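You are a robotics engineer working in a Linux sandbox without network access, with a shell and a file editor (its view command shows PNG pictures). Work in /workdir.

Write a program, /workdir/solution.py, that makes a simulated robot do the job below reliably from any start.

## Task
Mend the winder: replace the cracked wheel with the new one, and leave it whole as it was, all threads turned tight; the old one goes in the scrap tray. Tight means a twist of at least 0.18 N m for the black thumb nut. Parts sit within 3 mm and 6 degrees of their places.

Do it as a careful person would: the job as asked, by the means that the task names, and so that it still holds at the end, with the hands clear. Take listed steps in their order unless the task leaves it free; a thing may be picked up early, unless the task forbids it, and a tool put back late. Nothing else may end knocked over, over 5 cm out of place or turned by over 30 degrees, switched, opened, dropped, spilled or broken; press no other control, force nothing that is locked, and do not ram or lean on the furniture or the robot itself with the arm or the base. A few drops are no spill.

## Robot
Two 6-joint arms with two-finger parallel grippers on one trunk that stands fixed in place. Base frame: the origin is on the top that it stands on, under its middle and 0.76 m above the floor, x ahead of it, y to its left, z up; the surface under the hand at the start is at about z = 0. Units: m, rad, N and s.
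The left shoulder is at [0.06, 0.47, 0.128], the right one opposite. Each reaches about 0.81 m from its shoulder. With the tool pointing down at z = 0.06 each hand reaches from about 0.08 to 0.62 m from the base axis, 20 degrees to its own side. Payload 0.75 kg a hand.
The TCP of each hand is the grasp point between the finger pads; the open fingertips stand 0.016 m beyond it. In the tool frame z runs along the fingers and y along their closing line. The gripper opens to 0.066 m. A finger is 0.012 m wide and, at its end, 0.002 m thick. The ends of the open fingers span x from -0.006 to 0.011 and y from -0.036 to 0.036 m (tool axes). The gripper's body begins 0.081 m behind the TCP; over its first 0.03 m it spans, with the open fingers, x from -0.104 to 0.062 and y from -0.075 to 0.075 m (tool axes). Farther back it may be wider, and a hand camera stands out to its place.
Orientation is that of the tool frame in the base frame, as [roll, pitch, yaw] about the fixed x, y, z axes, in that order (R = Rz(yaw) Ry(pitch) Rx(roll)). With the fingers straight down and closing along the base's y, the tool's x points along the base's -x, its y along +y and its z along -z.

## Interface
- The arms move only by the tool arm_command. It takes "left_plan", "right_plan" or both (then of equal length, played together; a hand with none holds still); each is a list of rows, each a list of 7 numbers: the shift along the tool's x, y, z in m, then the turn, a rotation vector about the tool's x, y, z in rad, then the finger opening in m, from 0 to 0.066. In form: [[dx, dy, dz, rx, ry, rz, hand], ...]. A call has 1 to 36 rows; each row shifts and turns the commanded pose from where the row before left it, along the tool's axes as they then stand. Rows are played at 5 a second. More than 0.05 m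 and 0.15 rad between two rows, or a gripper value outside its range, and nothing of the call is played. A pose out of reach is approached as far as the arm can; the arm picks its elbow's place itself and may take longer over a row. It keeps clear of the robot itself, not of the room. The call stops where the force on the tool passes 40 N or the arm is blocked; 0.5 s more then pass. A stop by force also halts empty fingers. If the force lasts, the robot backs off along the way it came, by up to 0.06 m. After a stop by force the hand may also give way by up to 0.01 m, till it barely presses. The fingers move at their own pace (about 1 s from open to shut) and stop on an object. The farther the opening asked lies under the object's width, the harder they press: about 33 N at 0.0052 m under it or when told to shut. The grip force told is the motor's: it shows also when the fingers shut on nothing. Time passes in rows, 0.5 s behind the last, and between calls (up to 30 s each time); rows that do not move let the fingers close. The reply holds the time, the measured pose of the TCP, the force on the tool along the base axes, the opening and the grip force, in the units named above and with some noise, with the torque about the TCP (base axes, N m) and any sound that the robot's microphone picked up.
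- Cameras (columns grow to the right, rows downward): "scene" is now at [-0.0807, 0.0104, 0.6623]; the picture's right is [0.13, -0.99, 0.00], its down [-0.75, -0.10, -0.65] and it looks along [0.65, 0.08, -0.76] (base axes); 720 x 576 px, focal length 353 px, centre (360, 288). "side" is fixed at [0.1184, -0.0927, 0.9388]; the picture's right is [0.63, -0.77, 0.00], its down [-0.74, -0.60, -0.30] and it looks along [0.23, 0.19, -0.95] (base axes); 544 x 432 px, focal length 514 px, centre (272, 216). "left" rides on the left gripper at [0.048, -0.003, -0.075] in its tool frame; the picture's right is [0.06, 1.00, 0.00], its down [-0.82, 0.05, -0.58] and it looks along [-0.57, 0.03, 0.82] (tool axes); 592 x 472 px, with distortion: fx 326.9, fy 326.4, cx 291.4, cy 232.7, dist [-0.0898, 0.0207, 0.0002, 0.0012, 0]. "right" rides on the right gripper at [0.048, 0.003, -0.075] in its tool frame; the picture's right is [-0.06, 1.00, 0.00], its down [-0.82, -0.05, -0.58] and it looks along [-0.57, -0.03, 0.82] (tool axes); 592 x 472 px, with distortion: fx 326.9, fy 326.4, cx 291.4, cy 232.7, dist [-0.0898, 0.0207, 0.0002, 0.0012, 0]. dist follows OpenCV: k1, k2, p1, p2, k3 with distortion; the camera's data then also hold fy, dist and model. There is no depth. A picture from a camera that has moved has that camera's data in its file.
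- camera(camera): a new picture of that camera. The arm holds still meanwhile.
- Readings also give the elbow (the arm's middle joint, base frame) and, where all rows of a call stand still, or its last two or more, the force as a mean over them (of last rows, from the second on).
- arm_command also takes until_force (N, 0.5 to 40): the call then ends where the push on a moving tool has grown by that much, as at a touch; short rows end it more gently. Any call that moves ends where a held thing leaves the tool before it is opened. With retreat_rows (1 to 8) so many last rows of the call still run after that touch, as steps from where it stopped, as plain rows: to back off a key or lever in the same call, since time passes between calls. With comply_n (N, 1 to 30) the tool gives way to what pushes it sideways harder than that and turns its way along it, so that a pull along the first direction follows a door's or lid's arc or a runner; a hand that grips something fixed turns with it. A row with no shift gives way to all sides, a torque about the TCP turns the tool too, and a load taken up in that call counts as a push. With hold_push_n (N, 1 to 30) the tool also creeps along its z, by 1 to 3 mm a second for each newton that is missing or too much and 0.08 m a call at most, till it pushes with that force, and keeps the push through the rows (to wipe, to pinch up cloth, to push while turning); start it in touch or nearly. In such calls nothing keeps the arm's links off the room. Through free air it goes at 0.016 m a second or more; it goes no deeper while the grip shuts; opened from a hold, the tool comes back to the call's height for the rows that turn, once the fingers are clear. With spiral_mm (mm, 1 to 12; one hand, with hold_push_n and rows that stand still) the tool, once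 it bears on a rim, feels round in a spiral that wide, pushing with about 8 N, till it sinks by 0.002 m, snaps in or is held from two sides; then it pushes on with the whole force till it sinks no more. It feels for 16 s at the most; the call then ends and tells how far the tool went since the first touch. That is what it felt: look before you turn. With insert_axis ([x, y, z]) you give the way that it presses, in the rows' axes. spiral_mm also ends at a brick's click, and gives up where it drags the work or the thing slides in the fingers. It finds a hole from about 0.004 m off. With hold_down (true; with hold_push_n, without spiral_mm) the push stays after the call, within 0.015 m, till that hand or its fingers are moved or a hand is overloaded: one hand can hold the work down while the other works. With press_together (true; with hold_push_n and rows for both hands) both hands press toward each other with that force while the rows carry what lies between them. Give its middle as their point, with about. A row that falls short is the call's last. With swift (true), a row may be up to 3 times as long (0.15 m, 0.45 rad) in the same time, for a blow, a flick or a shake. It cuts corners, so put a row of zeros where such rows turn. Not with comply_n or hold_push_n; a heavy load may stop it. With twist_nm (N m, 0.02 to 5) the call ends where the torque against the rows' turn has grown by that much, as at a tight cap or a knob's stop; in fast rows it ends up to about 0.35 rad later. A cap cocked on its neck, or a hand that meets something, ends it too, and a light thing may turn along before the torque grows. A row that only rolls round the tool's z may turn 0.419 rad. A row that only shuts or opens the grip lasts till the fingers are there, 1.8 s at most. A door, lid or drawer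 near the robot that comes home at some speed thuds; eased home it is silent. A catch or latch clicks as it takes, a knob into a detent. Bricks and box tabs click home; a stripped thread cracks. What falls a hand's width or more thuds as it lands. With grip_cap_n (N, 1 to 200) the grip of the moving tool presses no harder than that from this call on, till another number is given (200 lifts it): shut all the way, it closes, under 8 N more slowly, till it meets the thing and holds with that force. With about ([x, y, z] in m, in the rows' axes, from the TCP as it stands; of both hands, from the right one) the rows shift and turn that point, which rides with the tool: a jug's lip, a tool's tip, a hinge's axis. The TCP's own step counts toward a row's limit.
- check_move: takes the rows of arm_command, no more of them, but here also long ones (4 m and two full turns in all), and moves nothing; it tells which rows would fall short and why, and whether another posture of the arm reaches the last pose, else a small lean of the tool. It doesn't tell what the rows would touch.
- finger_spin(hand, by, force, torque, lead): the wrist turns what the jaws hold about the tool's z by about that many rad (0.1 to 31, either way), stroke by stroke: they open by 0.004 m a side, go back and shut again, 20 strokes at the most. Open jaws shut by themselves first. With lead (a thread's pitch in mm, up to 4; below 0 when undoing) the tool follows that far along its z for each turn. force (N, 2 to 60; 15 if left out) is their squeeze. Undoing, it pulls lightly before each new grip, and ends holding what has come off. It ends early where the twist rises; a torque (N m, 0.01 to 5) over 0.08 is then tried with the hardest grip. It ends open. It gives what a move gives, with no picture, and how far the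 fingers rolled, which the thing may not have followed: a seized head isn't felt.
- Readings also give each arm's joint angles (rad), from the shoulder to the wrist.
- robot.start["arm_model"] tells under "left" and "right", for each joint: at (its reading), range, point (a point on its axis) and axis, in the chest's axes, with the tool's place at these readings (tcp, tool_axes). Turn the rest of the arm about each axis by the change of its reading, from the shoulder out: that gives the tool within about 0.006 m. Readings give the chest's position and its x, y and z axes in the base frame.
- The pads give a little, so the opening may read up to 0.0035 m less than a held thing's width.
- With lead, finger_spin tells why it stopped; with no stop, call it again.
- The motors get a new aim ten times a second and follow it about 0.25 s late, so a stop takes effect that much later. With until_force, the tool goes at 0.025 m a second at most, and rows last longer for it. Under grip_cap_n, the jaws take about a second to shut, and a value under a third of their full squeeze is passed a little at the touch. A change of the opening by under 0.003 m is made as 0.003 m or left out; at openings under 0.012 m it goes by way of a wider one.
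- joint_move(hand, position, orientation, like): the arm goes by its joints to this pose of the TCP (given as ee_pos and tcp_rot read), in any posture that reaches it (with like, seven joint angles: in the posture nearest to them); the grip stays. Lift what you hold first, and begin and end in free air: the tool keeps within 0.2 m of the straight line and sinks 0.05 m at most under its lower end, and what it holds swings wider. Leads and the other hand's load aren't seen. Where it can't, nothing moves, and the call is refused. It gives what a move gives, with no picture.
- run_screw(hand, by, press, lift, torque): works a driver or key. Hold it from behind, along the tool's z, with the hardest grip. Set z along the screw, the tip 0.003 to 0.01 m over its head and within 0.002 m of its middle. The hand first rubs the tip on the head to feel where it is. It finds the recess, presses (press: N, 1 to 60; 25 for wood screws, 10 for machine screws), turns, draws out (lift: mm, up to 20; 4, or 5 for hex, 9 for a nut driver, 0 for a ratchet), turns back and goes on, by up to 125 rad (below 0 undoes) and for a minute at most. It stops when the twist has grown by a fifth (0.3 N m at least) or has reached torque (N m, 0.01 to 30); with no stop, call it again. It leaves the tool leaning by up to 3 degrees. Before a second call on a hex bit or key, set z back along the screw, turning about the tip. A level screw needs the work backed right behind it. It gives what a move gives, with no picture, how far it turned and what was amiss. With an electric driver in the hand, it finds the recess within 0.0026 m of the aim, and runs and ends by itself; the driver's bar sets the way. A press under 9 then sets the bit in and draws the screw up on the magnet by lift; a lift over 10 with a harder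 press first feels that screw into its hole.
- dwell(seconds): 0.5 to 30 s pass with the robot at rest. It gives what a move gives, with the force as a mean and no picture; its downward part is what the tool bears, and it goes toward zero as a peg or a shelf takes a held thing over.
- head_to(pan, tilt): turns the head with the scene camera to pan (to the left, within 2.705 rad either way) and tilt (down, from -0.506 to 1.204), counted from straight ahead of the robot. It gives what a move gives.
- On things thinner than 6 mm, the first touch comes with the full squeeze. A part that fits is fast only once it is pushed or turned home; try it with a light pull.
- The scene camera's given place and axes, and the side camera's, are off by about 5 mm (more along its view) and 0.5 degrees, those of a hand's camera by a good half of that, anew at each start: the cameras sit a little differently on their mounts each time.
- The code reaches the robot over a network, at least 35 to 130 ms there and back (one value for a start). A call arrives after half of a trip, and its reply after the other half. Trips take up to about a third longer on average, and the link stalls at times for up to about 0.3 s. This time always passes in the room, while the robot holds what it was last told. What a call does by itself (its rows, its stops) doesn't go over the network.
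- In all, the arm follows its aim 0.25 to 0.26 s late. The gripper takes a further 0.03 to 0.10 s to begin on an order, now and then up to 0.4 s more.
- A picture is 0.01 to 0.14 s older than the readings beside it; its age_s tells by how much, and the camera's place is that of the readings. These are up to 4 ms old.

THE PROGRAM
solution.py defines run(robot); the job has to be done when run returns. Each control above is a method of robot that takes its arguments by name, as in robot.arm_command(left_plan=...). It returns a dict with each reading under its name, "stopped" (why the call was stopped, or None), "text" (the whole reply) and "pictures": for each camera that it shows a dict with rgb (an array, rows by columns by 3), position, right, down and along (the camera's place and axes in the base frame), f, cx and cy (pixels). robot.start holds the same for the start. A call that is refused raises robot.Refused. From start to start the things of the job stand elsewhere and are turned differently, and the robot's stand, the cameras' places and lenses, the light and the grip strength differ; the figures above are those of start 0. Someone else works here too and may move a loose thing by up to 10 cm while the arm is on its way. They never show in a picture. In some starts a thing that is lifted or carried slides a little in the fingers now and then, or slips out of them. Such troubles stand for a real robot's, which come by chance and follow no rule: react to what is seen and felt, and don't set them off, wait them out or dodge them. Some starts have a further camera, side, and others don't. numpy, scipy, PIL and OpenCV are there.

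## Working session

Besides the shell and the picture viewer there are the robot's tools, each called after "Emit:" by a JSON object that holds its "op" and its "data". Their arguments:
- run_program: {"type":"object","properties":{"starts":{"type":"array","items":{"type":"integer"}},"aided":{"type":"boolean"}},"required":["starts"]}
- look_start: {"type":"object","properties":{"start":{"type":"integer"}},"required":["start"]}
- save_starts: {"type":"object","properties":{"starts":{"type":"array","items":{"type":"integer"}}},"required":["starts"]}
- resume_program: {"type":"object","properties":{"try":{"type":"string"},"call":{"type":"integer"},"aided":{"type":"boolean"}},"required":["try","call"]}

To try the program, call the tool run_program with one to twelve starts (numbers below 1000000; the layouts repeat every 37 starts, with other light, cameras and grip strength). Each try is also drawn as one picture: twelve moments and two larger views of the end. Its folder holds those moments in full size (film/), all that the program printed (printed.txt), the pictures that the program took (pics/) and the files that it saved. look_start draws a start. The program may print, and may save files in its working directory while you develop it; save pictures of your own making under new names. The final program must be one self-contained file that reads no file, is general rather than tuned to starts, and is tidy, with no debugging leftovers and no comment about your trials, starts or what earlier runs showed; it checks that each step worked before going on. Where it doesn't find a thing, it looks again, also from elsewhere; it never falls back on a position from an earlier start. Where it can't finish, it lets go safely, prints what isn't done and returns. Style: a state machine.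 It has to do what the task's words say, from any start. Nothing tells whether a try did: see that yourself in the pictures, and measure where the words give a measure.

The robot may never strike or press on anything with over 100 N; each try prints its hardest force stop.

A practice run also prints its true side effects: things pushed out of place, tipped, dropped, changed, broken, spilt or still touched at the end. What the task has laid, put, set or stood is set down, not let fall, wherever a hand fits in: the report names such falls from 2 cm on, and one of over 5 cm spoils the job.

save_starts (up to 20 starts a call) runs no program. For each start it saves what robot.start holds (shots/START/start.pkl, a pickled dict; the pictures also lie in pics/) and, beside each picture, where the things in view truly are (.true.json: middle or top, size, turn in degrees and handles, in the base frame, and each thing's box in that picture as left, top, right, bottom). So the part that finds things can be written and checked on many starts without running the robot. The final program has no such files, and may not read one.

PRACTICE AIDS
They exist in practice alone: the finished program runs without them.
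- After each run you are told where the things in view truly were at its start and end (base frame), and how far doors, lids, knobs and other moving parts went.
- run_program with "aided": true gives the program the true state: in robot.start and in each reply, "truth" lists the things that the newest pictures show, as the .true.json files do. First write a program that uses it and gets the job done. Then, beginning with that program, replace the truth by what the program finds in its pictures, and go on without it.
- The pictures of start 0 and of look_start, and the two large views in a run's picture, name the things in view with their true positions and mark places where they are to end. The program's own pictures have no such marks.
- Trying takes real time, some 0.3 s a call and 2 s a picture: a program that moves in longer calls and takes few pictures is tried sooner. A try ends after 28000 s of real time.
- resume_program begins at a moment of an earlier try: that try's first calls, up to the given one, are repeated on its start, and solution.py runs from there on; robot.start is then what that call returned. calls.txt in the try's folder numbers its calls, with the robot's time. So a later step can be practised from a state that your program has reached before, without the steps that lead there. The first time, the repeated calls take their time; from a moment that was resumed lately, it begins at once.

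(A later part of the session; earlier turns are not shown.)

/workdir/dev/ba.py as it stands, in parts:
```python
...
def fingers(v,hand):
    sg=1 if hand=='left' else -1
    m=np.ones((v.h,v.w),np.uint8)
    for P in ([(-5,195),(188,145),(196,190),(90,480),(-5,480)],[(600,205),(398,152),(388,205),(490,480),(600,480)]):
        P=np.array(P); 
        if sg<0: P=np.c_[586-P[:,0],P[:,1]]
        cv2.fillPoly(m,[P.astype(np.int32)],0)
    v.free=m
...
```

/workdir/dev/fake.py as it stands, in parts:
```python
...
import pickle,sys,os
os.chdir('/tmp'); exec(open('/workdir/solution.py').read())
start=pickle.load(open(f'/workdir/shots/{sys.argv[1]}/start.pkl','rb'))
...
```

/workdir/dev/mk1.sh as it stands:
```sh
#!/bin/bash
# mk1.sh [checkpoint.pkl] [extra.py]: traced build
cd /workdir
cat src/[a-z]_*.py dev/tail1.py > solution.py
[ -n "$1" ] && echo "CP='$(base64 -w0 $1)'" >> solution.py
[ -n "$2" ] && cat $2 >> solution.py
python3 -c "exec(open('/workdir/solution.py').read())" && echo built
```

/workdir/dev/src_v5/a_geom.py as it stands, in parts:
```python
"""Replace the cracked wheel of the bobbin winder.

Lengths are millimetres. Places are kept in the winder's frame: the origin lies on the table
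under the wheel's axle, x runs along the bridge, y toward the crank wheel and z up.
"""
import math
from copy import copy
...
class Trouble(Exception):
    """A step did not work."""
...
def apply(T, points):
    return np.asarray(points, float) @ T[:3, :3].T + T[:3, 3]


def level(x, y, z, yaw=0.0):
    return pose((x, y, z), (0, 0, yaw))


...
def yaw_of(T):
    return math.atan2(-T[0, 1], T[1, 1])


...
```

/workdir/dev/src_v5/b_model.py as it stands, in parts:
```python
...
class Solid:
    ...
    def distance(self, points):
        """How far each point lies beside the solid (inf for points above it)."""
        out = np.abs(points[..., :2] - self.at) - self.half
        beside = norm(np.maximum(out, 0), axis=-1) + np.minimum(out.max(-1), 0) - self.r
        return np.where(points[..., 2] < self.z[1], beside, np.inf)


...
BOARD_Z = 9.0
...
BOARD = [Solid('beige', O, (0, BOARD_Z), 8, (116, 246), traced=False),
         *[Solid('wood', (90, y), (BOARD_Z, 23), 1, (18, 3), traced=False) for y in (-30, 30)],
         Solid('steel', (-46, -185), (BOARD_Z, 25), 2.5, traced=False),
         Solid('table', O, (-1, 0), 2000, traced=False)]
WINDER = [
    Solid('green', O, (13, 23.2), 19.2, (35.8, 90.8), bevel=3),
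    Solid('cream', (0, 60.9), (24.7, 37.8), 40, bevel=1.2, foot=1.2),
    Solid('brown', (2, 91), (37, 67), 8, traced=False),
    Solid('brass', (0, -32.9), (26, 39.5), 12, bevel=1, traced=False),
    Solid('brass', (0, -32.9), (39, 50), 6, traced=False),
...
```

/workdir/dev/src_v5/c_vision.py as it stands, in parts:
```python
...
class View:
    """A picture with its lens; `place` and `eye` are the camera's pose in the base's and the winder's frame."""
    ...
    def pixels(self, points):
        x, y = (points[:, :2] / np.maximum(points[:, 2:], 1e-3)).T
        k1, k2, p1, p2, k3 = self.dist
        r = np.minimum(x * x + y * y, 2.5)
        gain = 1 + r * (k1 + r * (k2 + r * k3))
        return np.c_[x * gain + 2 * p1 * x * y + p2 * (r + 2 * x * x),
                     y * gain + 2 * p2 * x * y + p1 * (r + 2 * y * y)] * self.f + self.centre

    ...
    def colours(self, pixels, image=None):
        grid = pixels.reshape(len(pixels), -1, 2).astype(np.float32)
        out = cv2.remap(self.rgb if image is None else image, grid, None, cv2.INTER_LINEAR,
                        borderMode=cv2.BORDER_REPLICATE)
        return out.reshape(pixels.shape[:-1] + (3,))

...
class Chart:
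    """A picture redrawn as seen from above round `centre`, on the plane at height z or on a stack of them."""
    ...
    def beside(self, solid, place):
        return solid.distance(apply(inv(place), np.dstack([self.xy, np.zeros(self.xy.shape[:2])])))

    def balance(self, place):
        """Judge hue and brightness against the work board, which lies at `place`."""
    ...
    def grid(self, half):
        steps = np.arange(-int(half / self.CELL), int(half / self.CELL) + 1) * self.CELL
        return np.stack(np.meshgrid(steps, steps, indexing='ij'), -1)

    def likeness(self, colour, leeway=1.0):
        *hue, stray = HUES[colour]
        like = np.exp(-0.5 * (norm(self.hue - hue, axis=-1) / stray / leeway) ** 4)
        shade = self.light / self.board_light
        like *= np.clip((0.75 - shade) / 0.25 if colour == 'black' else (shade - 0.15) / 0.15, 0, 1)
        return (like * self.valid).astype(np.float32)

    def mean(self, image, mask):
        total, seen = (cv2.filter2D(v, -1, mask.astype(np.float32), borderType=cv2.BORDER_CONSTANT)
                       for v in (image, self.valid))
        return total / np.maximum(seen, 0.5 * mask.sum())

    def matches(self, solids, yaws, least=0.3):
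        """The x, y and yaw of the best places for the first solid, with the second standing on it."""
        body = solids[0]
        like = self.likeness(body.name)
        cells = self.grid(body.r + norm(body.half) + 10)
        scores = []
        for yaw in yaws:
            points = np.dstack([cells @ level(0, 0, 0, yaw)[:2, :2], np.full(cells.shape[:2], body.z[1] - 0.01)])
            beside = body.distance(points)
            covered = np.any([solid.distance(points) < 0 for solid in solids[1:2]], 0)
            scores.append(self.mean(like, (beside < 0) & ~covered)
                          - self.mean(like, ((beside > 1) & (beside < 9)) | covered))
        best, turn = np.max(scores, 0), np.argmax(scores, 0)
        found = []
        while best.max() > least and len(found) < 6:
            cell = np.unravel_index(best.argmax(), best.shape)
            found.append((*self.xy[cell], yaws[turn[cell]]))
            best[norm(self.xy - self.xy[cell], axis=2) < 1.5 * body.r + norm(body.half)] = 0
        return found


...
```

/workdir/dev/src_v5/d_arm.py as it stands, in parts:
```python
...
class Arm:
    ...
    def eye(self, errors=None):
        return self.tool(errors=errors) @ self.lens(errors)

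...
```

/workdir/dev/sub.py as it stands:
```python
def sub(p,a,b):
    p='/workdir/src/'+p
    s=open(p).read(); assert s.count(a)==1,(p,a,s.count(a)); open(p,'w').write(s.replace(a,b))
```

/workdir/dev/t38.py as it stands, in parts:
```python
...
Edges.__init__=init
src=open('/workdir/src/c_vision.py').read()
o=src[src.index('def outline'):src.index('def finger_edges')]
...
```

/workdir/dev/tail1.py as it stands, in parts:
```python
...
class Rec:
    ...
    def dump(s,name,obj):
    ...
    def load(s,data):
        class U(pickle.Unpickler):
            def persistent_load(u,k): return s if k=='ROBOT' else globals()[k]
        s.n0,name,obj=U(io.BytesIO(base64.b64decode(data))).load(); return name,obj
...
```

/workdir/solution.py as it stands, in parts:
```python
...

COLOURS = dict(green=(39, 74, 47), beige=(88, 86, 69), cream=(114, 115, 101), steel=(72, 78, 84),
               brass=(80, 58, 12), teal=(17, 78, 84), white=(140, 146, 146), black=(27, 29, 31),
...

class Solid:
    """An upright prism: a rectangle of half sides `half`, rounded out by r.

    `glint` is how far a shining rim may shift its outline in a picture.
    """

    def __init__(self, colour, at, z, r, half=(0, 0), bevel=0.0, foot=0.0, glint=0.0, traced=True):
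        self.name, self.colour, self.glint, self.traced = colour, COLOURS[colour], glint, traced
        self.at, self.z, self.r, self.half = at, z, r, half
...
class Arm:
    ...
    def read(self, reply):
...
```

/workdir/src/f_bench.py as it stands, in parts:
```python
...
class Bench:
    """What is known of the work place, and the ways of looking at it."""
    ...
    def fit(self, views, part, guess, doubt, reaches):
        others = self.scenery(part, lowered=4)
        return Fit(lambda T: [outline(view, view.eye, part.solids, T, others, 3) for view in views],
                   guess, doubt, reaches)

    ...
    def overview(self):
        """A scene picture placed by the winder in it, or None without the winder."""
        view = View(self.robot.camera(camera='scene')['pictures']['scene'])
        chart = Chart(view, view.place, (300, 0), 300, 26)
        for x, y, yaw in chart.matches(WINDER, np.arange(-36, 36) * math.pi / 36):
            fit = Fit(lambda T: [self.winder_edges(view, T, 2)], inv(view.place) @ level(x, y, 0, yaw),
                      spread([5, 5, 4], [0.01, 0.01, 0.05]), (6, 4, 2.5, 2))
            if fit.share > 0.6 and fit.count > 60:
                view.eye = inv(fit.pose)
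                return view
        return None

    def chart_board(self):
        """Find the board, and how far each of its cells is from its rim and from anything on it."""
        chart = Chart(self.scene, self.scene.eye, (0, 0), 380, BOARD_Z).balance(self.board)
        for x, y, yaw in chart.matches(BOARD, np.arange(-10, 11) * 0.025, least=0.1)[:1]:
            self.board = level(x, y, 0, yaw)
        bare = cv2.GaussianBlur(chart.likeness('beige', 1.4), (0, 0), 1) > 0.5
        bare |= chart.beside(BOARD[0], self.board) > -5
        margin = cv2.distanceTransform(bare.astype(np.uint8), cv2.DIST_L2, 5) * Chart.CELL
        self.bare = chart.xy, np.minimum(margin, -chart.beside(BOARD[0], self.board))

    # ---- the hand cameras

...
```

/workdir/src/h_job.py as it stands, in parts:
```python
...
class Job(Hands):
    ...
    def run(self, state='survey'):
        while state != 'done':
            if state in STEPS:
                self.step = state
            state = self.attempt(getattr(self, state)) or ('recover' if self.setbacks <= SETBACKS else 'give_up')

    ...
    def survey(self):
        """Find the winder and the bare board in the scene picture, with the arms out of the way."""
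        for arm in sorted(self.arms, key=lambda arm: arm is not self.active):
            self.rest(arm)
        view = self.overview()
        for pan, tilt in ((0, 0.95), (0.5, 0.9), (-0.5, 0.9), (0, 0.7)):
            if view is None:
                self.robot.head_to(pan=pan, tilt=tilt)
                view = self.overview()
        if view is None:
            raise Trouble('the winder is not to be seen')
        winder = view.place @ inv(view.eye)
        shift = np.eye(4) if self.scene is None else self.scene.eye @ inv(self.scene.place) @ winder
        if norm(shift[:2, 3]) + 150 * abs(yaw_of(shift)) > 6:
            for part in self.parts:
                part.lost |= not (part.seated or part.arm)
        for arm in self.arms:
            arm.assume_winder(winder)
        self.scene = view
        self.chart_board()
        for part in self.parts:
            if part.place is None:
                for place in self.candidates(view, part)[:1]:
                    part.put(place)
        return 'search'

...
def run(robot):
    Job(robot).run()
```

```bash
cd /workdir; python3 dev/odd.py 028 | cut -c1-230
```

```text
## 028_start135 winder shares [0.52 0.61 0.92] counts [  8. 211.]
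 255   499  look 0.89/66 0.91/67 0.96/371 jump [ 0.4  0.4 -0.2] tip [40.7 -0.6 91.9] yaw 0.01 tilt 0.4 gap 24.7 held [-1.4 -0.   2.5] [-0.3  0.1 -0. ]
 598   908  line_up: 14 calls miss [ 0.5 -0.6] h 1.3
## 028_start136 winder shares [0.66 0.77 0.92] counts [ 26. 235.]
 126   256   look 0.83/65 0.82/64 0.93/169 jump [-0.2 -0.  -0. ] tip [-41.1  -1.   91.2] yaw 1.81 tilt 1.1 gap 24.6 held [-4.   0.2  6. ] [-0.6 -1.1 -0. ]
 131   266  look 0.94/73 0.94/73 0.00/0 jump [0. 0. 0.] tip [ 82.5 119.8  33.3] yaw 0.78 tilt 1.4 gap 24.6 held [-4.2  0.2  6.5] [-0.5 -1.1 -0. ]
 202   389   look 0.99/156 0.99/156 0.80/175 jump [-0.3 -0.  -0.9] tip [  1.7   1.8 100.6] yaw 1.18 tilt 0.8 gap 16.8 held [-0.2 -0.   5.5] [ 0.2 -0.9  0. ]
 205   392   look 0.99/156 0.99/156 0.79/177 jump [-0.2 -0.2 -0.3] tip [ 0.7  1.4 86.4] yaw 1.18 tilt 1.0 gap 16.8 held [-0.3 -0.   5.6] [ 0.1 -1.  -0. ]
 219   420  sight: bridge 0.00/10 [ 85.6 206.8   6.5]/-1.59 from [ 85.9 206.2   6.5]/-1.57
 219   420  TROUBLE in approach the bridge is not where it was
 237   462  locate: bridge round [ 85.9 206.2] -> [125.7 195.3   5.1]/1.67 :: 585 [125.7 195.3   5.1]/1.67 | 585 [125.7 195.3   5.1]/1.67 | 585 [125.7 195.3   5.2]/1.67 | 585 [125.7 195.3   5.2]/1.67
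## 028_start137 winder shares [0.5  0.77 0.94] counts [  5. 228.]
## 028_start138 winder shares [0.7  0.75 0.92] counts [ 16. 200.]
 414   651  sight: far nut 0.39/34 [39.5  1.9 58.3]/0.40 from [41.  0. 60.]/0.40
## 028_start139 winder shares [0.48 0.71 0.91] counts [ 12. 198.]
 252   490  look 0.80/69 0.80/69 0.94/318 jump [-0.1 -0.4  0.2] tip [38.8 -4.1 94.6] yaw -0.00 tilt 0.5 gap 24.7 held [-1.1  0.1  3. ] [-0.2 -0.2 -0. ]
 422   683  sight: far nut 0.60/51 [40.8  0.2 58.8]/1.17 from [41.  0. 60.]/1.17
## 028_start140 winder shares [0.56 0.73 0.89] counts [  8.  186.5]
  21    47  line_up: 8 calls miss [0.5 0. ] h 15.7
 210   415  sight: new wheel 1.00/157 [ -17.4 -186.     8.1]/-1.57 from [ -22. -186.    9.]/-1.57
 221   435   look 1.00/143 1.00/143 0.96/206 jump [ 0.4 -0.4 -1.4] tip [  1.7   1.  100.3] yaw 1.18 tilt 0.6 gap 16.5 held [-1.  -0.1  3.8] [ 0.2 -0.8 -0. ]
 281   541  line_up: 9 calls miss [0.  0.3] h 5.4
## 028_start141 winder shares [0.69 0.78 0.93] counts [ 20. 200.]
  67   152  look 0.85/72 0.84/71 0.00/0 jump [0. 0. 0.] tip [-81.9 126.3  27.7] yaw 2.35 tilt 0.8 gap 24.6 held [-2.1  0.1  4.5] [-0.5 -0.6 -0. ]
 546   870  line_up: 10 calls miss [-0.  -0.2] h -2.0
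## 028_start142 winder shares [0.6  0.74 0.92] counts [  9. 218.]
 175   339 look 0.94/126 0.93/125 0.60/9 jump [0. 0. 0.] tip [  5.1 193.9 105.5] yaw 0.79 tilt 1.2 gap 16.5 held [-0.   0.1  2.5] [-0.2 -0.2  0. ]
## 028_start143 winder shares [0.5  0.69 0.93] counts [  5. 208.]
 128   268  look 0.89/72 0.89/72 0.00/0 jump [0. 0. 0.] tip [ 85.4 119.4  28.2] yaw 0.79 tilt 0.1 gap 24.6 held [-1.3  0.1  4.6] [-0.1  0.3  0. ]
 202   401   look 0.99/144 0.99/144 0.89/183 jump [-0.5 -0.4  0. ] tip [ 1.  -0.4 98.2] yaw 1.18 tilt 1.6 gap 16.6 held [-0.7  0.   3.6] [-0.  -1.3  0. ]
 232   456   rub: 4 at [ 1.  -0.8 65.1]
## 028_start144 winder shares [0.38 0.67 0.94] counts [ 17. 200.]
## 028_start145 winder shares [0.41 0.71 0.92] counts [ 17. 212.]
 518   811  line_up: 14 calls miss [1.4 1. ] h 3.9
## 028_start146 winder shares [0.71 0.77 0.88] counts [ 18. 195.]
 134   263  line_up: 11 calls miss [0.9 0.1] h 0.8
 197   378 sight: scrap tray 0.92/155 [  7.  193.2   7.8]/-0.01 from [  2. 196.   9.]/-0.00
```

```bash
cd /workdir; rm -rf dev/src_v6; cp -r src dev/src_v6; cat src/[a-z]_*.py > solution.py; python3 - <<'E'
import ast,re,collections
s=open('/workdir/solution.py').read(); t=ast.parse(s)
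words=collections.Counter(re.findall(r'[A-Za-z_]\w*',s))
names=set()
for n in ast.walk(t):
    if isinstance(n,(ast.FunctionDef,ast.ClassDef)): names.add(n.name)
    if isinstance(n,ast.Name) and isinstance(n.ctx,ast.Store): names.add(n.id)
    if isinstance(n,ast.Attribute) and isinstance(n.ctx,ast.Store): names.add(n.attr)
    if isinstance(n,ast.alias): names.add(n.asname or n.name)
    if isinstance(n,ast.arg): names.add(n.arg)
print('once:',[n for n in names if words[n]<2])
# unused locals / args
for f in ast.walk(t):
    if isinstance(f,ast.FunctionDef):
        st={n.id for n in ast.walk(f) if isinstance(n,ast.Name) and isinstance(n.ctx,ast.Store)}|{a.arg for a in f.args.args}
        ld={n.id for n in ast.walk(f) if isinstance(n,ast.Name) and isinstance(n.ctx,ast.Load)}
        u=st-ld-{'_','self'}
        if u: print(f.name,u)
# attributes stored, never loaded
st={n.attr for n in ast.walk(t) if isinstance(n,ast.Attribute) and isinstance(n.ctx,ast.Store)}
ld={n.attr for n in ast.walk(t) if isinstance(n,ast.Attribute) and isinstance(n.ctx,ast.Load)}
print('attrs',st-ld)
for c in re.findall(r"(\w+)=\(",s[s.index('COLOURS = '):s.index('class Solid')]):
    if s.count(f"'{c}'")<1: print('colour unused',c)
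print([l for l in s.split('\n') if '#' in l])
print(len(s.split('\n')),max(map(len,s.split('\n'))), 'open(' in s, 'truth' in s)
E
grep -n "^$" -A1 solution.py | awk -F'[-:]' 'NF>=2' | head -0; python3 - <<'E'
import re
s=open('/workdir/solution.py').read()
for m in re.finditer(r'\n{2,}(?=# -----)',s): print(len(m.group()), s[m.end():m.end()+90].split('\n')[0])
print(re.findall(r'\n{4,}',s))
E
```

```text
once: ['__len__']
attrs set()
['# ---------------------------------------------------------------- poses', '# ---------------------------------------------------------------- shapes', "# One finger's outline toward the hand camera, in the tool frame, from the pad's plane outward.", '# ---------------------------------------------------------------- pictures', "# Each colour's hue as log(red / green) and log(blue / green), and how far it may stray.", '# ---------------------------------------------------------------- arms', '# This bend only draws the wrist toward the shoulder. A stretched arm holds it loosely.', '        self.limits[WRIST[1], 0] = 0.3  # a straight wrist is singular', '    # ---- where the tool is', '    # ---- moving', '# ---------------------------------------------------------------- parts', '# The attitudes in which the tool may set a part down.', '# ---------------------------------------------------------------- looking', 'CLEAR = 88.0        # height at which fingertips and carried parts pass over the winder', 'EASY_SPAN = 510.0   # distances from the shoulder at which a hand works easily, and at all', 'SWEEP = 2.8         # the wrist rolls from -SWEEP to SWEEP', '    # ---- the scene camera', '    # ---- the hand cameras', '                    least = 0.4  # its colour shows there too', '            if self.room(points, part).min() > 0 > self.overhang(points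):  # it has nothing to lean on', '    # ---- room to work', "        # What both arms reach is kept free for passing things on, and the far rim for the hand's width.", '# ---------------------------------------------------------------- handling', 'TIGHT = 0.18        # N m', 'SEAT_RATE = 0.7     # N m that a seated nut gains for each further rad', '# ---------------------------------------------------------------- the job', '            # Turned toward a corner of the tray, the camera sees two of its walls.']
1784 118 False False
3 # ---------------------------------------------------------------- poses
3 # ---------------------------------------------------------------- shapes
2 # ---------------------------------------------------------------- pictures
2 # ---------------------------------------------------------------- arms
3 # ---------------------------------------------------------------- parts
3 # ---------------------------------------------------------------- looking
3 # ---------------------------------------------------------------- handling
3 # ---------------------------------------------------------------- the job
[]
```

```bash
cd /workdir; python3 - <<'E'
exec(open('dev/sub.py').read())
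sub('f_bench.py','''        """A scene picture placed by the winder in it, or None without the winder."""''','''        """A scene picture placed by the winder in it, or None without the winder and its board."""''')
sub('f_bench.py','''                view.eye = inv(fit.pose)
                return view
        return None

    def chart_board(self):
        """Find the board, and how far each of its cells is from its rim and from anything on it."""
        chart = Chart(self.scene, self.scene.eye, (0, 0), 380, BOARD_Z).balance(self.board)
        for x, y, yaw in chart.matches(BOARD, np.arange(-10, 11) * 0.025, least=0.1)[:1]:
            self.board = level(x, y, 0, yaw)
        bare =''','''                view.eye = inv(fit.pose)
                if self.chart_board(view):
                    return view
        return None

    def chart_board(self, view):
        """Find the board, and how far each of its cells is from its rim and from anything on it."""
        chart = Chart(view, view.eye, (0, 0), 380, BOARD_Z).balance(self.board)
        matches = chart.matches(BOARD, np.arange(-10, 11) * 0.025, least=0.1)
        if not matches:
            return False
        x, y, yaw = matches[0]
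        self.board = level(x, y, 0, yaw)
        bare =''')
sub('f_bench.py','''        self.bare = chart.xy, np.minimum(margin, -chart.beside(BOARD[0], self.board))
''','''        self.bare = chart.xy, np.minimum(margin, -chart.beside(BOARD[0], self.board))
        return True
''')
sub('h_job.py',"        self.chart_board()\n","")
sub('h_job.py',"raise Trouble('the winder is not to be seen')","raise Trouble('the winder on its board is not to be seen')")
sub('a_geom.py','''"""Replace the cracked wheel of the bobbin winder.

Lengths''','''"""Replace the cracked wheel of the bobbin winder.

The state machine is the class Job at the end. It finds the parts by fitting their outlines to the
pictures, and corrects each arm by what the hand's camera sees of the winder and of the fingers.

Lengths''')
for f in ('c_vision.py','d_arm.py'):
    p='/workdir/src/'+f; s=open(p).read(); open(p,'w').write('\n\n'+s.lstrip('\n'))
E
cat > dev/t42.py <<'E'
import sys,glob,pickle
exec(''.join(open(f).read() for f in sorted(glob.glob('/workdir/src/[a-z]_*.py'))))
_m=Chart.matches
def m(s,solids,yaws,least=0.3):
    r=_m(s,solids,yaws,least)
    if solids is BOARD:
        lo=[l for l in (0.1,0.2,0.3,0.4,0.5,0.6) if _m(s,solids,[r[0][2]],l)] if r else []
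        OUT.append((np.round(r[0],2) if r else None,max(lo+[0])))
    return r
Chart.matches=m
def one(run):
    global OUT; OUT=[]
    start,log,cp=pickle.load(open(run+'/log.pkl','rb'))
    for n,k,r in log:
        if n=='camera' and k['camera']=='scene':
            class Rb:
                def camera(s,camera): return {'pictures':{'scene':{**r['pictures']['scene'],'rgb':cv2.imdecode(r['pictures']['scene']['rgb'],1)}}}
            rb=Rb(); rb.start=start
            b=Bench(rb); v=b.overview()
            if v is None: OUT.append('NONE')
    return run.split('/')[-1],OUT
from multiprocessing import Pool
with Pool(6) as p:
    for r in p.imap(one,sorted(glob.glob('/workdir/runs/02[5-8]*'))): print(*r)
E
OMP_NUM_THREADS=1 python3 dev/t42.py | sed 's/array//g'
```

```text
025_start100 [(([26.,  0.,  0.]), 0.5)]
025_start101 [(([28., -2.,  0.]), 0.4)]
025_start102 [(([26.,  0.,  0.]), 0.4)]
025_start103 [(([26.,  0.,  0.]), 0.4), (([28.,  0.,  0.]), 0.4)]
025_start104 [(([26.,  0.,  0.]), 0.5)]
025_start105 [(([28.,  0.,  0.]), 0.4)]
025_start106 [(([24.,  0.,  0.]), 0.5)]
025_start107 [(([28.,  0.,  0.]), 0.5), (([28.,  0.,  0.]), 0.5)]
025_start108 [(([26.,  0.,  0.]), 0.5)]
025_start109 [(([ 9.4e+01, -2.0e+00,  2.0e-02]), 0.3)]
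025_start110 [(([26.,  0.,  0.]), 0.5), (([28.,  0.,  0.]), 0.5)]
025_start111 [(([26.,  0.,  0.]), 0.5)]
026_start112 [(([28.,  0.,  0.]), 0.4), (([26., -2.,  0.]), 0.4)]
026_start113 [(([28., -4.,  0.]), 0.4)]
026_start114 [(([26.,  0.,  0.]), 0.5)]
026_start115 [(([26.,  0.,  0.]), 0.5)]
026_start116 [(([26.,  2.,  0.]), 0.5)]
026_start117 [(([26.,  0.,  0.]), 0.4)]
026_start118 [(([26.,  0.,  0.]), 0.5), (([28., -2.,  0.]), 0.4), (([28., -2.,  0.]), 0.4), (([28., -2.,  0.]), 0.4), (([28., -2.,  0.]), 0.4), (([28., -2.,  0.]), 0.4), (([28., -2.,  0.]), 0.4), (([28., -2.,  0.]), 0.4), (([28., -2.,  0.]), 0.4), (([28., -2.,  0.]), 0.4), (([28., -2.,  0.]), 0.4), (([28., -2.,  0.]), 0.4), (([28., -2.,  0.]), 0.4)]
026_start119 [(([26.,  0.,  0.]), 0.5)]
026_start120 [(([26., -2.,  0.]), 0.5)]
026_start121 [(([26.,  0.,  0.]), 0.5)]
026_start122 [(([26.,  0.,  0.]), 0.5)]
026_start123 [(([28.,  2.,  0.]), 0.4)]
027_start118 [(([26.,  0.,  0.]), 0.5)]
027_start124 [(([26.,  0.,  0.]), 0.4)]
027_start125 [(([26.,  2.,  0.]), 0.5)]
027_start126 [(([24.,  0.,  0.]), 0.5)]
027_start127 [(([24., -2.,  0.]), 0.4)]
027_start128 [(([26.,  0.,  0.]), 0.5)]
027_start129 [(([26.,  0.,  0.]), 0.4)]
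027_start130 [(([26.,  2.,  0.]), 0.5)]
027_start131 [(([26.,  0.,  0.]), 0.5), (([26.,  0.,  0.]), 0.5)]
027_start132 [(([26.,  0.,  0.]), 0.5), (([26.,  0.,  0.]), 0.5)]
027_start133 [(([26.,  0.,  0.]), 0.5)]
027_start134 [(([26.,  0.,  0.]), 0.5)]
028_start135 [(([26.,  0.,  0.]), 0.5)]
028_start136 [(([26.,  0.,  0.]), 0.4), (([26.,  0.,  0.]), 0.4)]
028_start137 [(([24.,  0.,  0.]), 0.5)]
028_start138 [(([26., -2.,  0.]), 0.4)]
028_start139 [(([26.,  2.,  0.]), 0.5)]
028_start140 [(([24.,  0.,  0.]), 0.5)]
028_start141 [(([24.,  0.,  0.]), 0.5)]
028_start142 [(([26.,  2.,  0.]), 0.5)]
028_start143 [(([26.,  0.,  0.]), 0.5)]
028_start144 [(([26.,  0.,  0.]), 0.4)]
028_start145 [(([26.,  0.,  0.]), 0.5)]
028_start146 [(([26.,  0.,  0.]), 0.4)]
```

```bash
cd /workdir; cat > dev/t43.py <<'E'
import sys,glob,pickle
exec(''.join(open(f).read() for f in sorted(glob.glob('/workdir/src/[a-z]_*.py'))))
ims=[]
for run in sys.argv[1:]:
    start,log,cp=pickle.load(open('/workdir/runs/'+run+'/log.pkl','rb'))
    for n,k,r in log:
        if n=='camera' and k['camera']=='scene':
            class Rb:
                def camera(s,camera): return {'pictures':{'scene':{**r['pictures']['scene'],'rgb':cv2.imdecode(r['pictures']['scene']['rgb'],1)}}}
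            rb=Rb(); rb.start=start
            b=Bench(rb); v=b.overview()
            chart = Chart(v, v.eye, (0, 0), 380, BOARD_Z).balance(np.eye(4))
            like=chart.likeness('beige')
            seen=apply(inv(v.eye),chart.cells); px=v.pixels(seen.reshape(-1,3)).reshape(381,381,2)
            rgb=np.clip(v.colours(px)*1.6,0,255).astype(np.uint8)[...,::-1].copy()
            rim=np.abs(chart.beside(BOARD[0],b.board))<1
            rgb[rim]=(0,0,255)
            L=cv2.cvtColor((like*255).astype(np.uint8),cv2.COLOR_GRAY2BGR); L[rim]=(0,0,255)
            ims.append(np.vstack([rgb[::-1,::-1],L[::-1,::-1]])); print(run,b.board[:2,3]); break
cv2.imwrite('/workdir/dev/a.png',np.hstack(ims))
E
python3 dev/t43.py 025_start109 026_start113 028_start136 026_start123; grep -n "free_places\|overview" runs/025_start109/trace.txt
```

```text
4:   3     8 overview: 0.84/139 [321.    1.    7.7]/-0.03
48:  67   131 free_places: 13 [94. 98.  9.]/-0.00
90: 138   266 free_places: 12 [ 98. 152.   9.]/-0.00
108: 158   298 free_places: 3 [142. 192.   9.]/-1.57Traceback (most recent call last):
  File "/workdir/dev/t43.py", line 11, in <module>
    b=Bench(rb); v=b.overview()
                   ~~~~~~~~~~^^
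  File "<string>", line 1014, in overview
  File "<string>", line 370, in __init__
TypeError: 'list' object is not callable
```

View /workdir/dev/a.png

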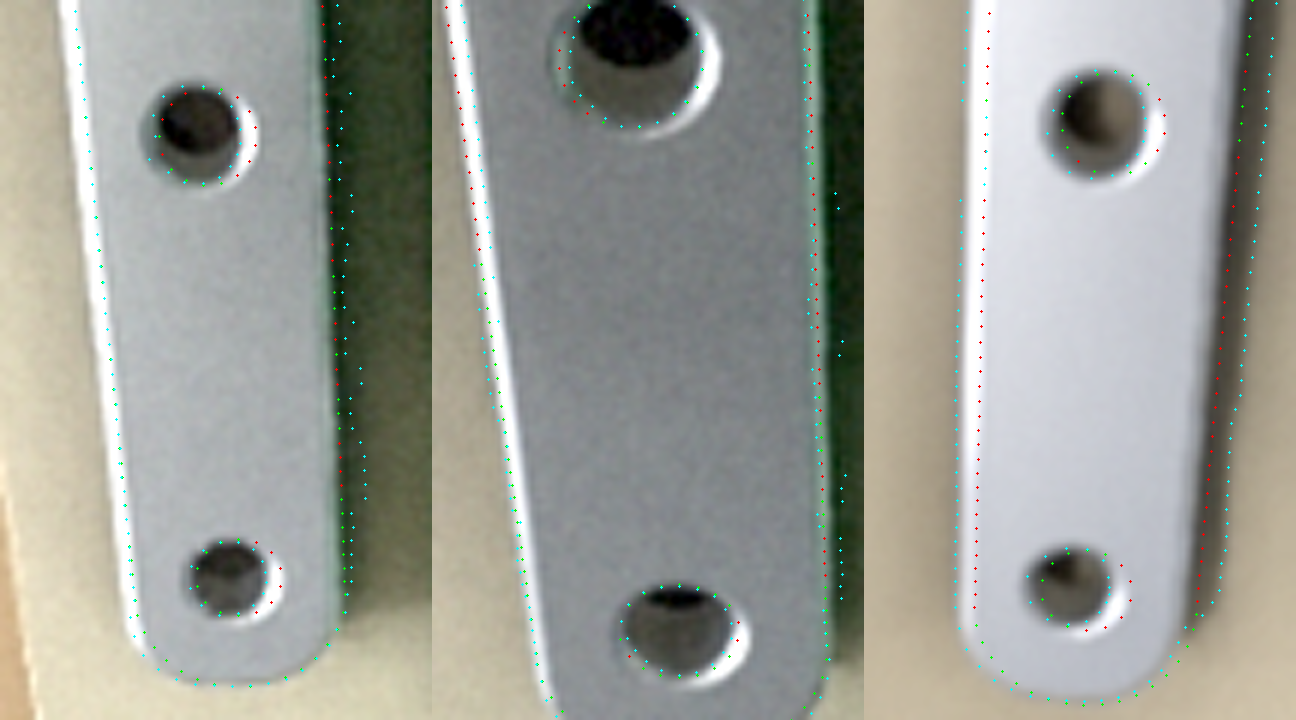

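```bash
cd /workdir; sed -i 's/start,log,cp=/start,lg,cp=/; s/in log:/in lg:/' dev/t43.py; python3 dev/t43.py 025_start109 026_start113 028_start136 026_start123
```

```text
025_start109 [94. -2.]
026_start113 [28. -4.]
028_start136 [26.  0.]
026_start123 [28.  2.]
```

View /workdir/dev/a.png

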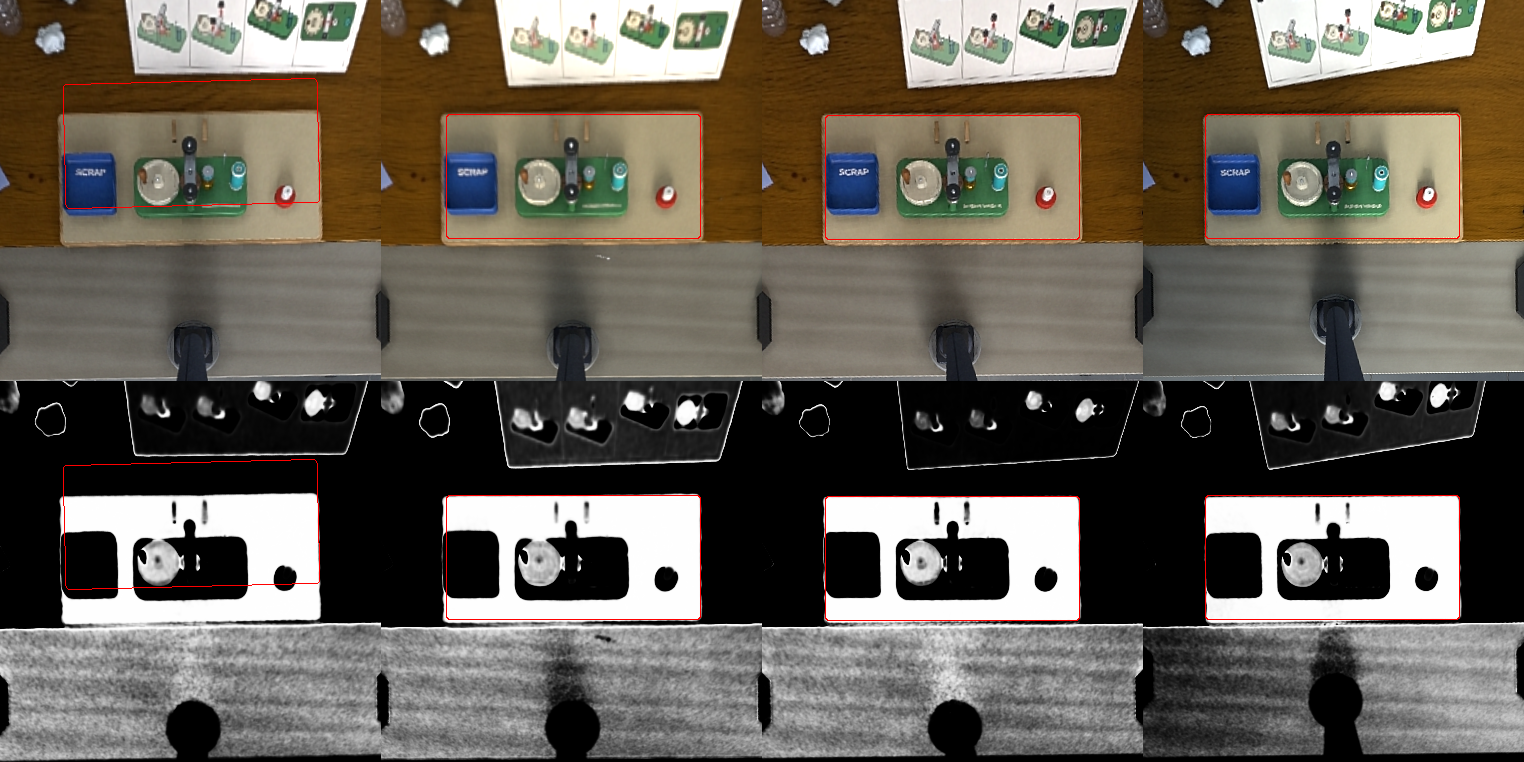

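```bash
cd /workdir; cat > dev/t44.py <<'E'
import sys,glob,pickle,os
exec(''.join(open(f).read() for f in sorted(glob.glob('/workdir/src/[a-z]_*.py'))))
def views():
    out=[]
    for run in sorted(glob.glob('/workdir/runs/0*')):
        if not os.path.exists(run+'/log.pkl'): continue
        out.append(run)
    return out
def one(run):
    try: start,lg,cp=pickle.load(open(run+'/log.pkl','rb'))
    except Exception: return None
    if cp or 'arm_model' not in start: return None
    for n,k,r in lg:
        if n=='camera' and k['camera']=='scene':
            class Rb:
                def camera(s,camera): return {'pictures':{'scene':{**r['pictures']['scene'],'rgb':cv2.imdecode(r['pictures']['scene']['rgb'],1)}}}
            rb=Rb(); rb.start=start
            try: b=Bench(rb)
            except Exception: return None
            v=b.overview()
            if v is None: return run,None
            return run,v
from multiprocessing import Pool
with Pool(6) as p: V=[r for r in p.map(one,views()) if r]
seen={}
for run,v in V:
    if v is None: print('none',run)
    else: seen[run.split('start')[-1]]=v
pickle.dump({k:v.__dict__ for k,v in seen.items()},open('/workdir/dev/scenes.pkl','wb')); print(len(seen))
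E
OMP_NUM_THREADS=1 python3 dev/t44.py
cat > dev/t45.py <<'E'
import sys,glob,pickle,os
exec(''.join(open(f).read() for f in sorted(glob.glob('/workdir/src/[a-z]_*.py'))))
S=pickle.load(open('/workdir/dev/scenes.pkl','rb'))
def one(k):
    v=View.__new__(View); v.__dict__=S[k]; res=[]
    for mask,lo,hi in ((0,1,9),(1,1,9),(0,1,25),(1,1,25),(1,4,25),(1,1,40)):
        c=Chart(v,v.eye,(0,0),380,BOARD_Z).balance(np.eye(4))
        if mask: c.valid*=c.beside(WINDER[0],np.eye(4))>5
        like=c.likeness('beige'); body=BOARD[0]; cells=c.grid(body.r+norm(body.half)+hi); sc=[]
        for yaw in np.arange(-4,5)*0.025:
            pts=np.dstack([cells@level(0,0,0,yaw)[:2,:2],np.full(cells.shape[:2],1.)]); b=body.distance(pts)
            sc.append(c.mean(like,b<0)-c.mean(like,(b>lo)&(b<hi)))
        best=np.max(sc,0); near=norm(c.xy-(25,0),axis=2)<15
        cell=np.unravel_index(best.argmax(),best.shape)
        res.append((best[near].max(),best[near].max()-best[norm(c.xy-(25,0),axis=2)>30].max(),*c.xy[cell]))
    return res
from multiprocessing import Pool
with Pool(6) as p: A=np.array(p.map(one,list(S)))
np.set_printoptions(precision=2,suppress=True)
for i in range(A.shape[1]): print(i,'score',np.percentile(A[:,i,0],[0,50]),'margin',np.percentile(A[:,i,1],[0,5,50]),'x',np.percentile(A[:,i,2],[0,50,100]),'y',np.percentile(A[:,i,3],[0,50,100]))
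E
OMP_NUM_THREADS=1 python3 dev/t45.py
```

```text
85
0 score [0.36 0.53] margin [0.   0.03 0.08] x [24. 26. 28.] y [-16.   0.   2.]
1 score [0.48 0.66] margin [0.01 0.03 0.08] x [24. 26. 28.] y [-12.   0.   2.]
2 score [0.4  0.47] margin [-0.02  0.07  0.09] x [-236.   26.   28.] y [ -4.   0. 298.]
3 score [0.53 0.6 ] margin [0.07 0.08 0.1 ] x [24. 26. 28.] y [-4.  0.  2.]
4 score [0.57 0.6 ] margin [0.04 0.1  0.11] x [20. 28. 32.] y [-2.  0.  2.]
5 score [0.55 0.6 ] margin [0.07 0.08 0.09] x [24. 26. 28.] y [-4.  0.  2.]
```

```bash
cd /workdir; python3 - <<'E'
exec(open('dev/sub.py').read())
sub('c_vision.py','''    def matches(self, solids, yaws, least=0.3):
        """The x, y and yaw of the best places for the first solid, with the second standing on it."""''','''    def matches(self, solids, yaws, surround=9):
        """The x, y and yaw of the best places for the first solid, with the second standing on it."""''')
sub('c_vision.py',"cells = self.grid(body.r + norm(body.half) + 10)","cells = self.grid(body.r + norm(body.half) + surround + 1)")
sub('c_vision.py',"((beside > 1) & (beside < 9))","((beside > 1) & (beside < surround))")
sub('c_vision.py',"while best.max() > least and","while best.max() > 0.3 and")
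sub('f_bench.py','''        matches = chart.matches(BOARD, np.arange(-10, 11) * 0.025, least=0.1)
        if not matches:
            return False
        x, y, yaw = matches[0]
        self.board = level(x, y, 0, yaw)
''','''        chart.valid *= chart.beside(WINDER[0], np.eye(4)) > 0
        places = [level(x, y, 0, yaw) for x, y, yaw in chart.matches(BOARD, np.arange(-10, 11) * 0.025, surround=25)]
        places = [T for T in places if BOARD[0].distance(inv(T)[:3, 3]) < 0]
        if not places:
            return False
        self.board = places[0]
''')
sub('f_bench.py','''"""Find the board, and how far each of its cells is from its rim and from anything on it."""''','''"""Find the board under the winder, and how far each of its cells is from its rim and from anything on it."""''')
E
grep -n "matches(" src/*.py; awk 'length>120{print FILENAME": "FNR": "length}' src/*.py
cat > dev/t46.py <<'E'
import sys,glob,pickle,os
exec(''.join(open(f).read() for f in sorted(glob.glob('/workdir/src/[a-z]_*.py'))))
S=pickle.load(open('/workdir/dev/scenes.pkl','rb'))
def one(k):
    v=View.__new__(View); v.__dict__=S[k]
    b=Bench.__new__(Bench); b.board=np.eye(4)
    ok=b.chart_board(v); r=[ok,*b.board[:2,3],yaw_of(b.board),(b.bare[1]>20).sum()]
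    ok=b.chart_board(v)
    return r+[ok,*b.board[:2,3]]
from multiprocessing import Pool
with Pool(6) as p: A=np.array(p.map(one,list(S)),float)
np.set_printoptions(precision=3,suppress=True); print(len(A)); print(np.percentile(A,[0,5,50,95,100],axis=0))
E
OMP_NUM_THREADS=1 python3 dev/t46.py
sed -i 's/def m(s,solids,yaws,least=0.3):/def m(s,solids,yaws,surround=9):/; s/r=_m(s,solids,yaws,least)/r=_m(s,solids,yaws,surround)/; s/lo=\[l for.*/lo=[]/' dev/t42.py; OMP_NUM_THREADS=1 python3 dev/t42.py | sed 's/array//g' | grep -E "109|NONE|\), \(\(" | cut -c1-150
```

```text
src/c_vision.py:271:    def matches(self, solids, yaws, surround=9):
src/f_bench.py:56:        places = [level(x, y, BOARD_Z, yaw) for x, y, yaw in chart.matches(part.solids, yaws + before)]
src/f_bench.py:65:        for x, y, yaw in chart.matches(WINDER, np.arange(-36, 36) * math.pi / 36):
src/f_bench.py:78:        places = [level(x, y, 0, yaw) for x, y, yaw in chart.matches(BOARD, np.arange(-10, 11) * 0.025, surround=25)]
85
[[   1.   24.   -4.    0. 7130.    1.   24.   -4.]
 [   1.   26.   -2.    0. 7199.    1.   26.   -2.]
 [   1.   26.    0.    0. 7568.    1.   26.    0.]
 [   1.   28.    2.   -0. 7841.    1.   28.    2.]
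 [   1.   28.    2.    0. 8008.    1.   28.    2.]]
025_start103 [(([24.,  0.,  0.]), 0), (([26.,  0.,  0.]), 0)]
025_start107 [(([28.,  0.,  0.]), 0), (([28.,  0.,  0.]), 0)]
025_start109 [(([28., -2.,  0.]), 0)]
025_start110 [(([26.,  0.,  0.]), 0), (([28.,  0.,  0.]), 0)]
026_start112 [(([26.,  0.,  0.]), 0), (([26., -2.,  0.]), 0)]
026_start118 [(([26.,  0.,  0.]), 0), (([28., -2.,  0.]), 0), (([28., -2.,  0.]), 0), (([28., -2.,  0.]), 0), (([28., -2.,  0.]), 0), (([28., -2.,  0.
027_start131 [(([26.,  0.,  0.]), 0), (([26.,  0.,  0.]), 0)]
027_start132 [(([26.,  0.,  0.]), 0), (([26., -2.,  0.]), 0)]
028_start136 [(([26.,  0.,  0.]), 0), (([26.,  0.,  0.]), 0)]
```

```bash
cd /workdir; dev/mk1.sh
```

```text
built
```

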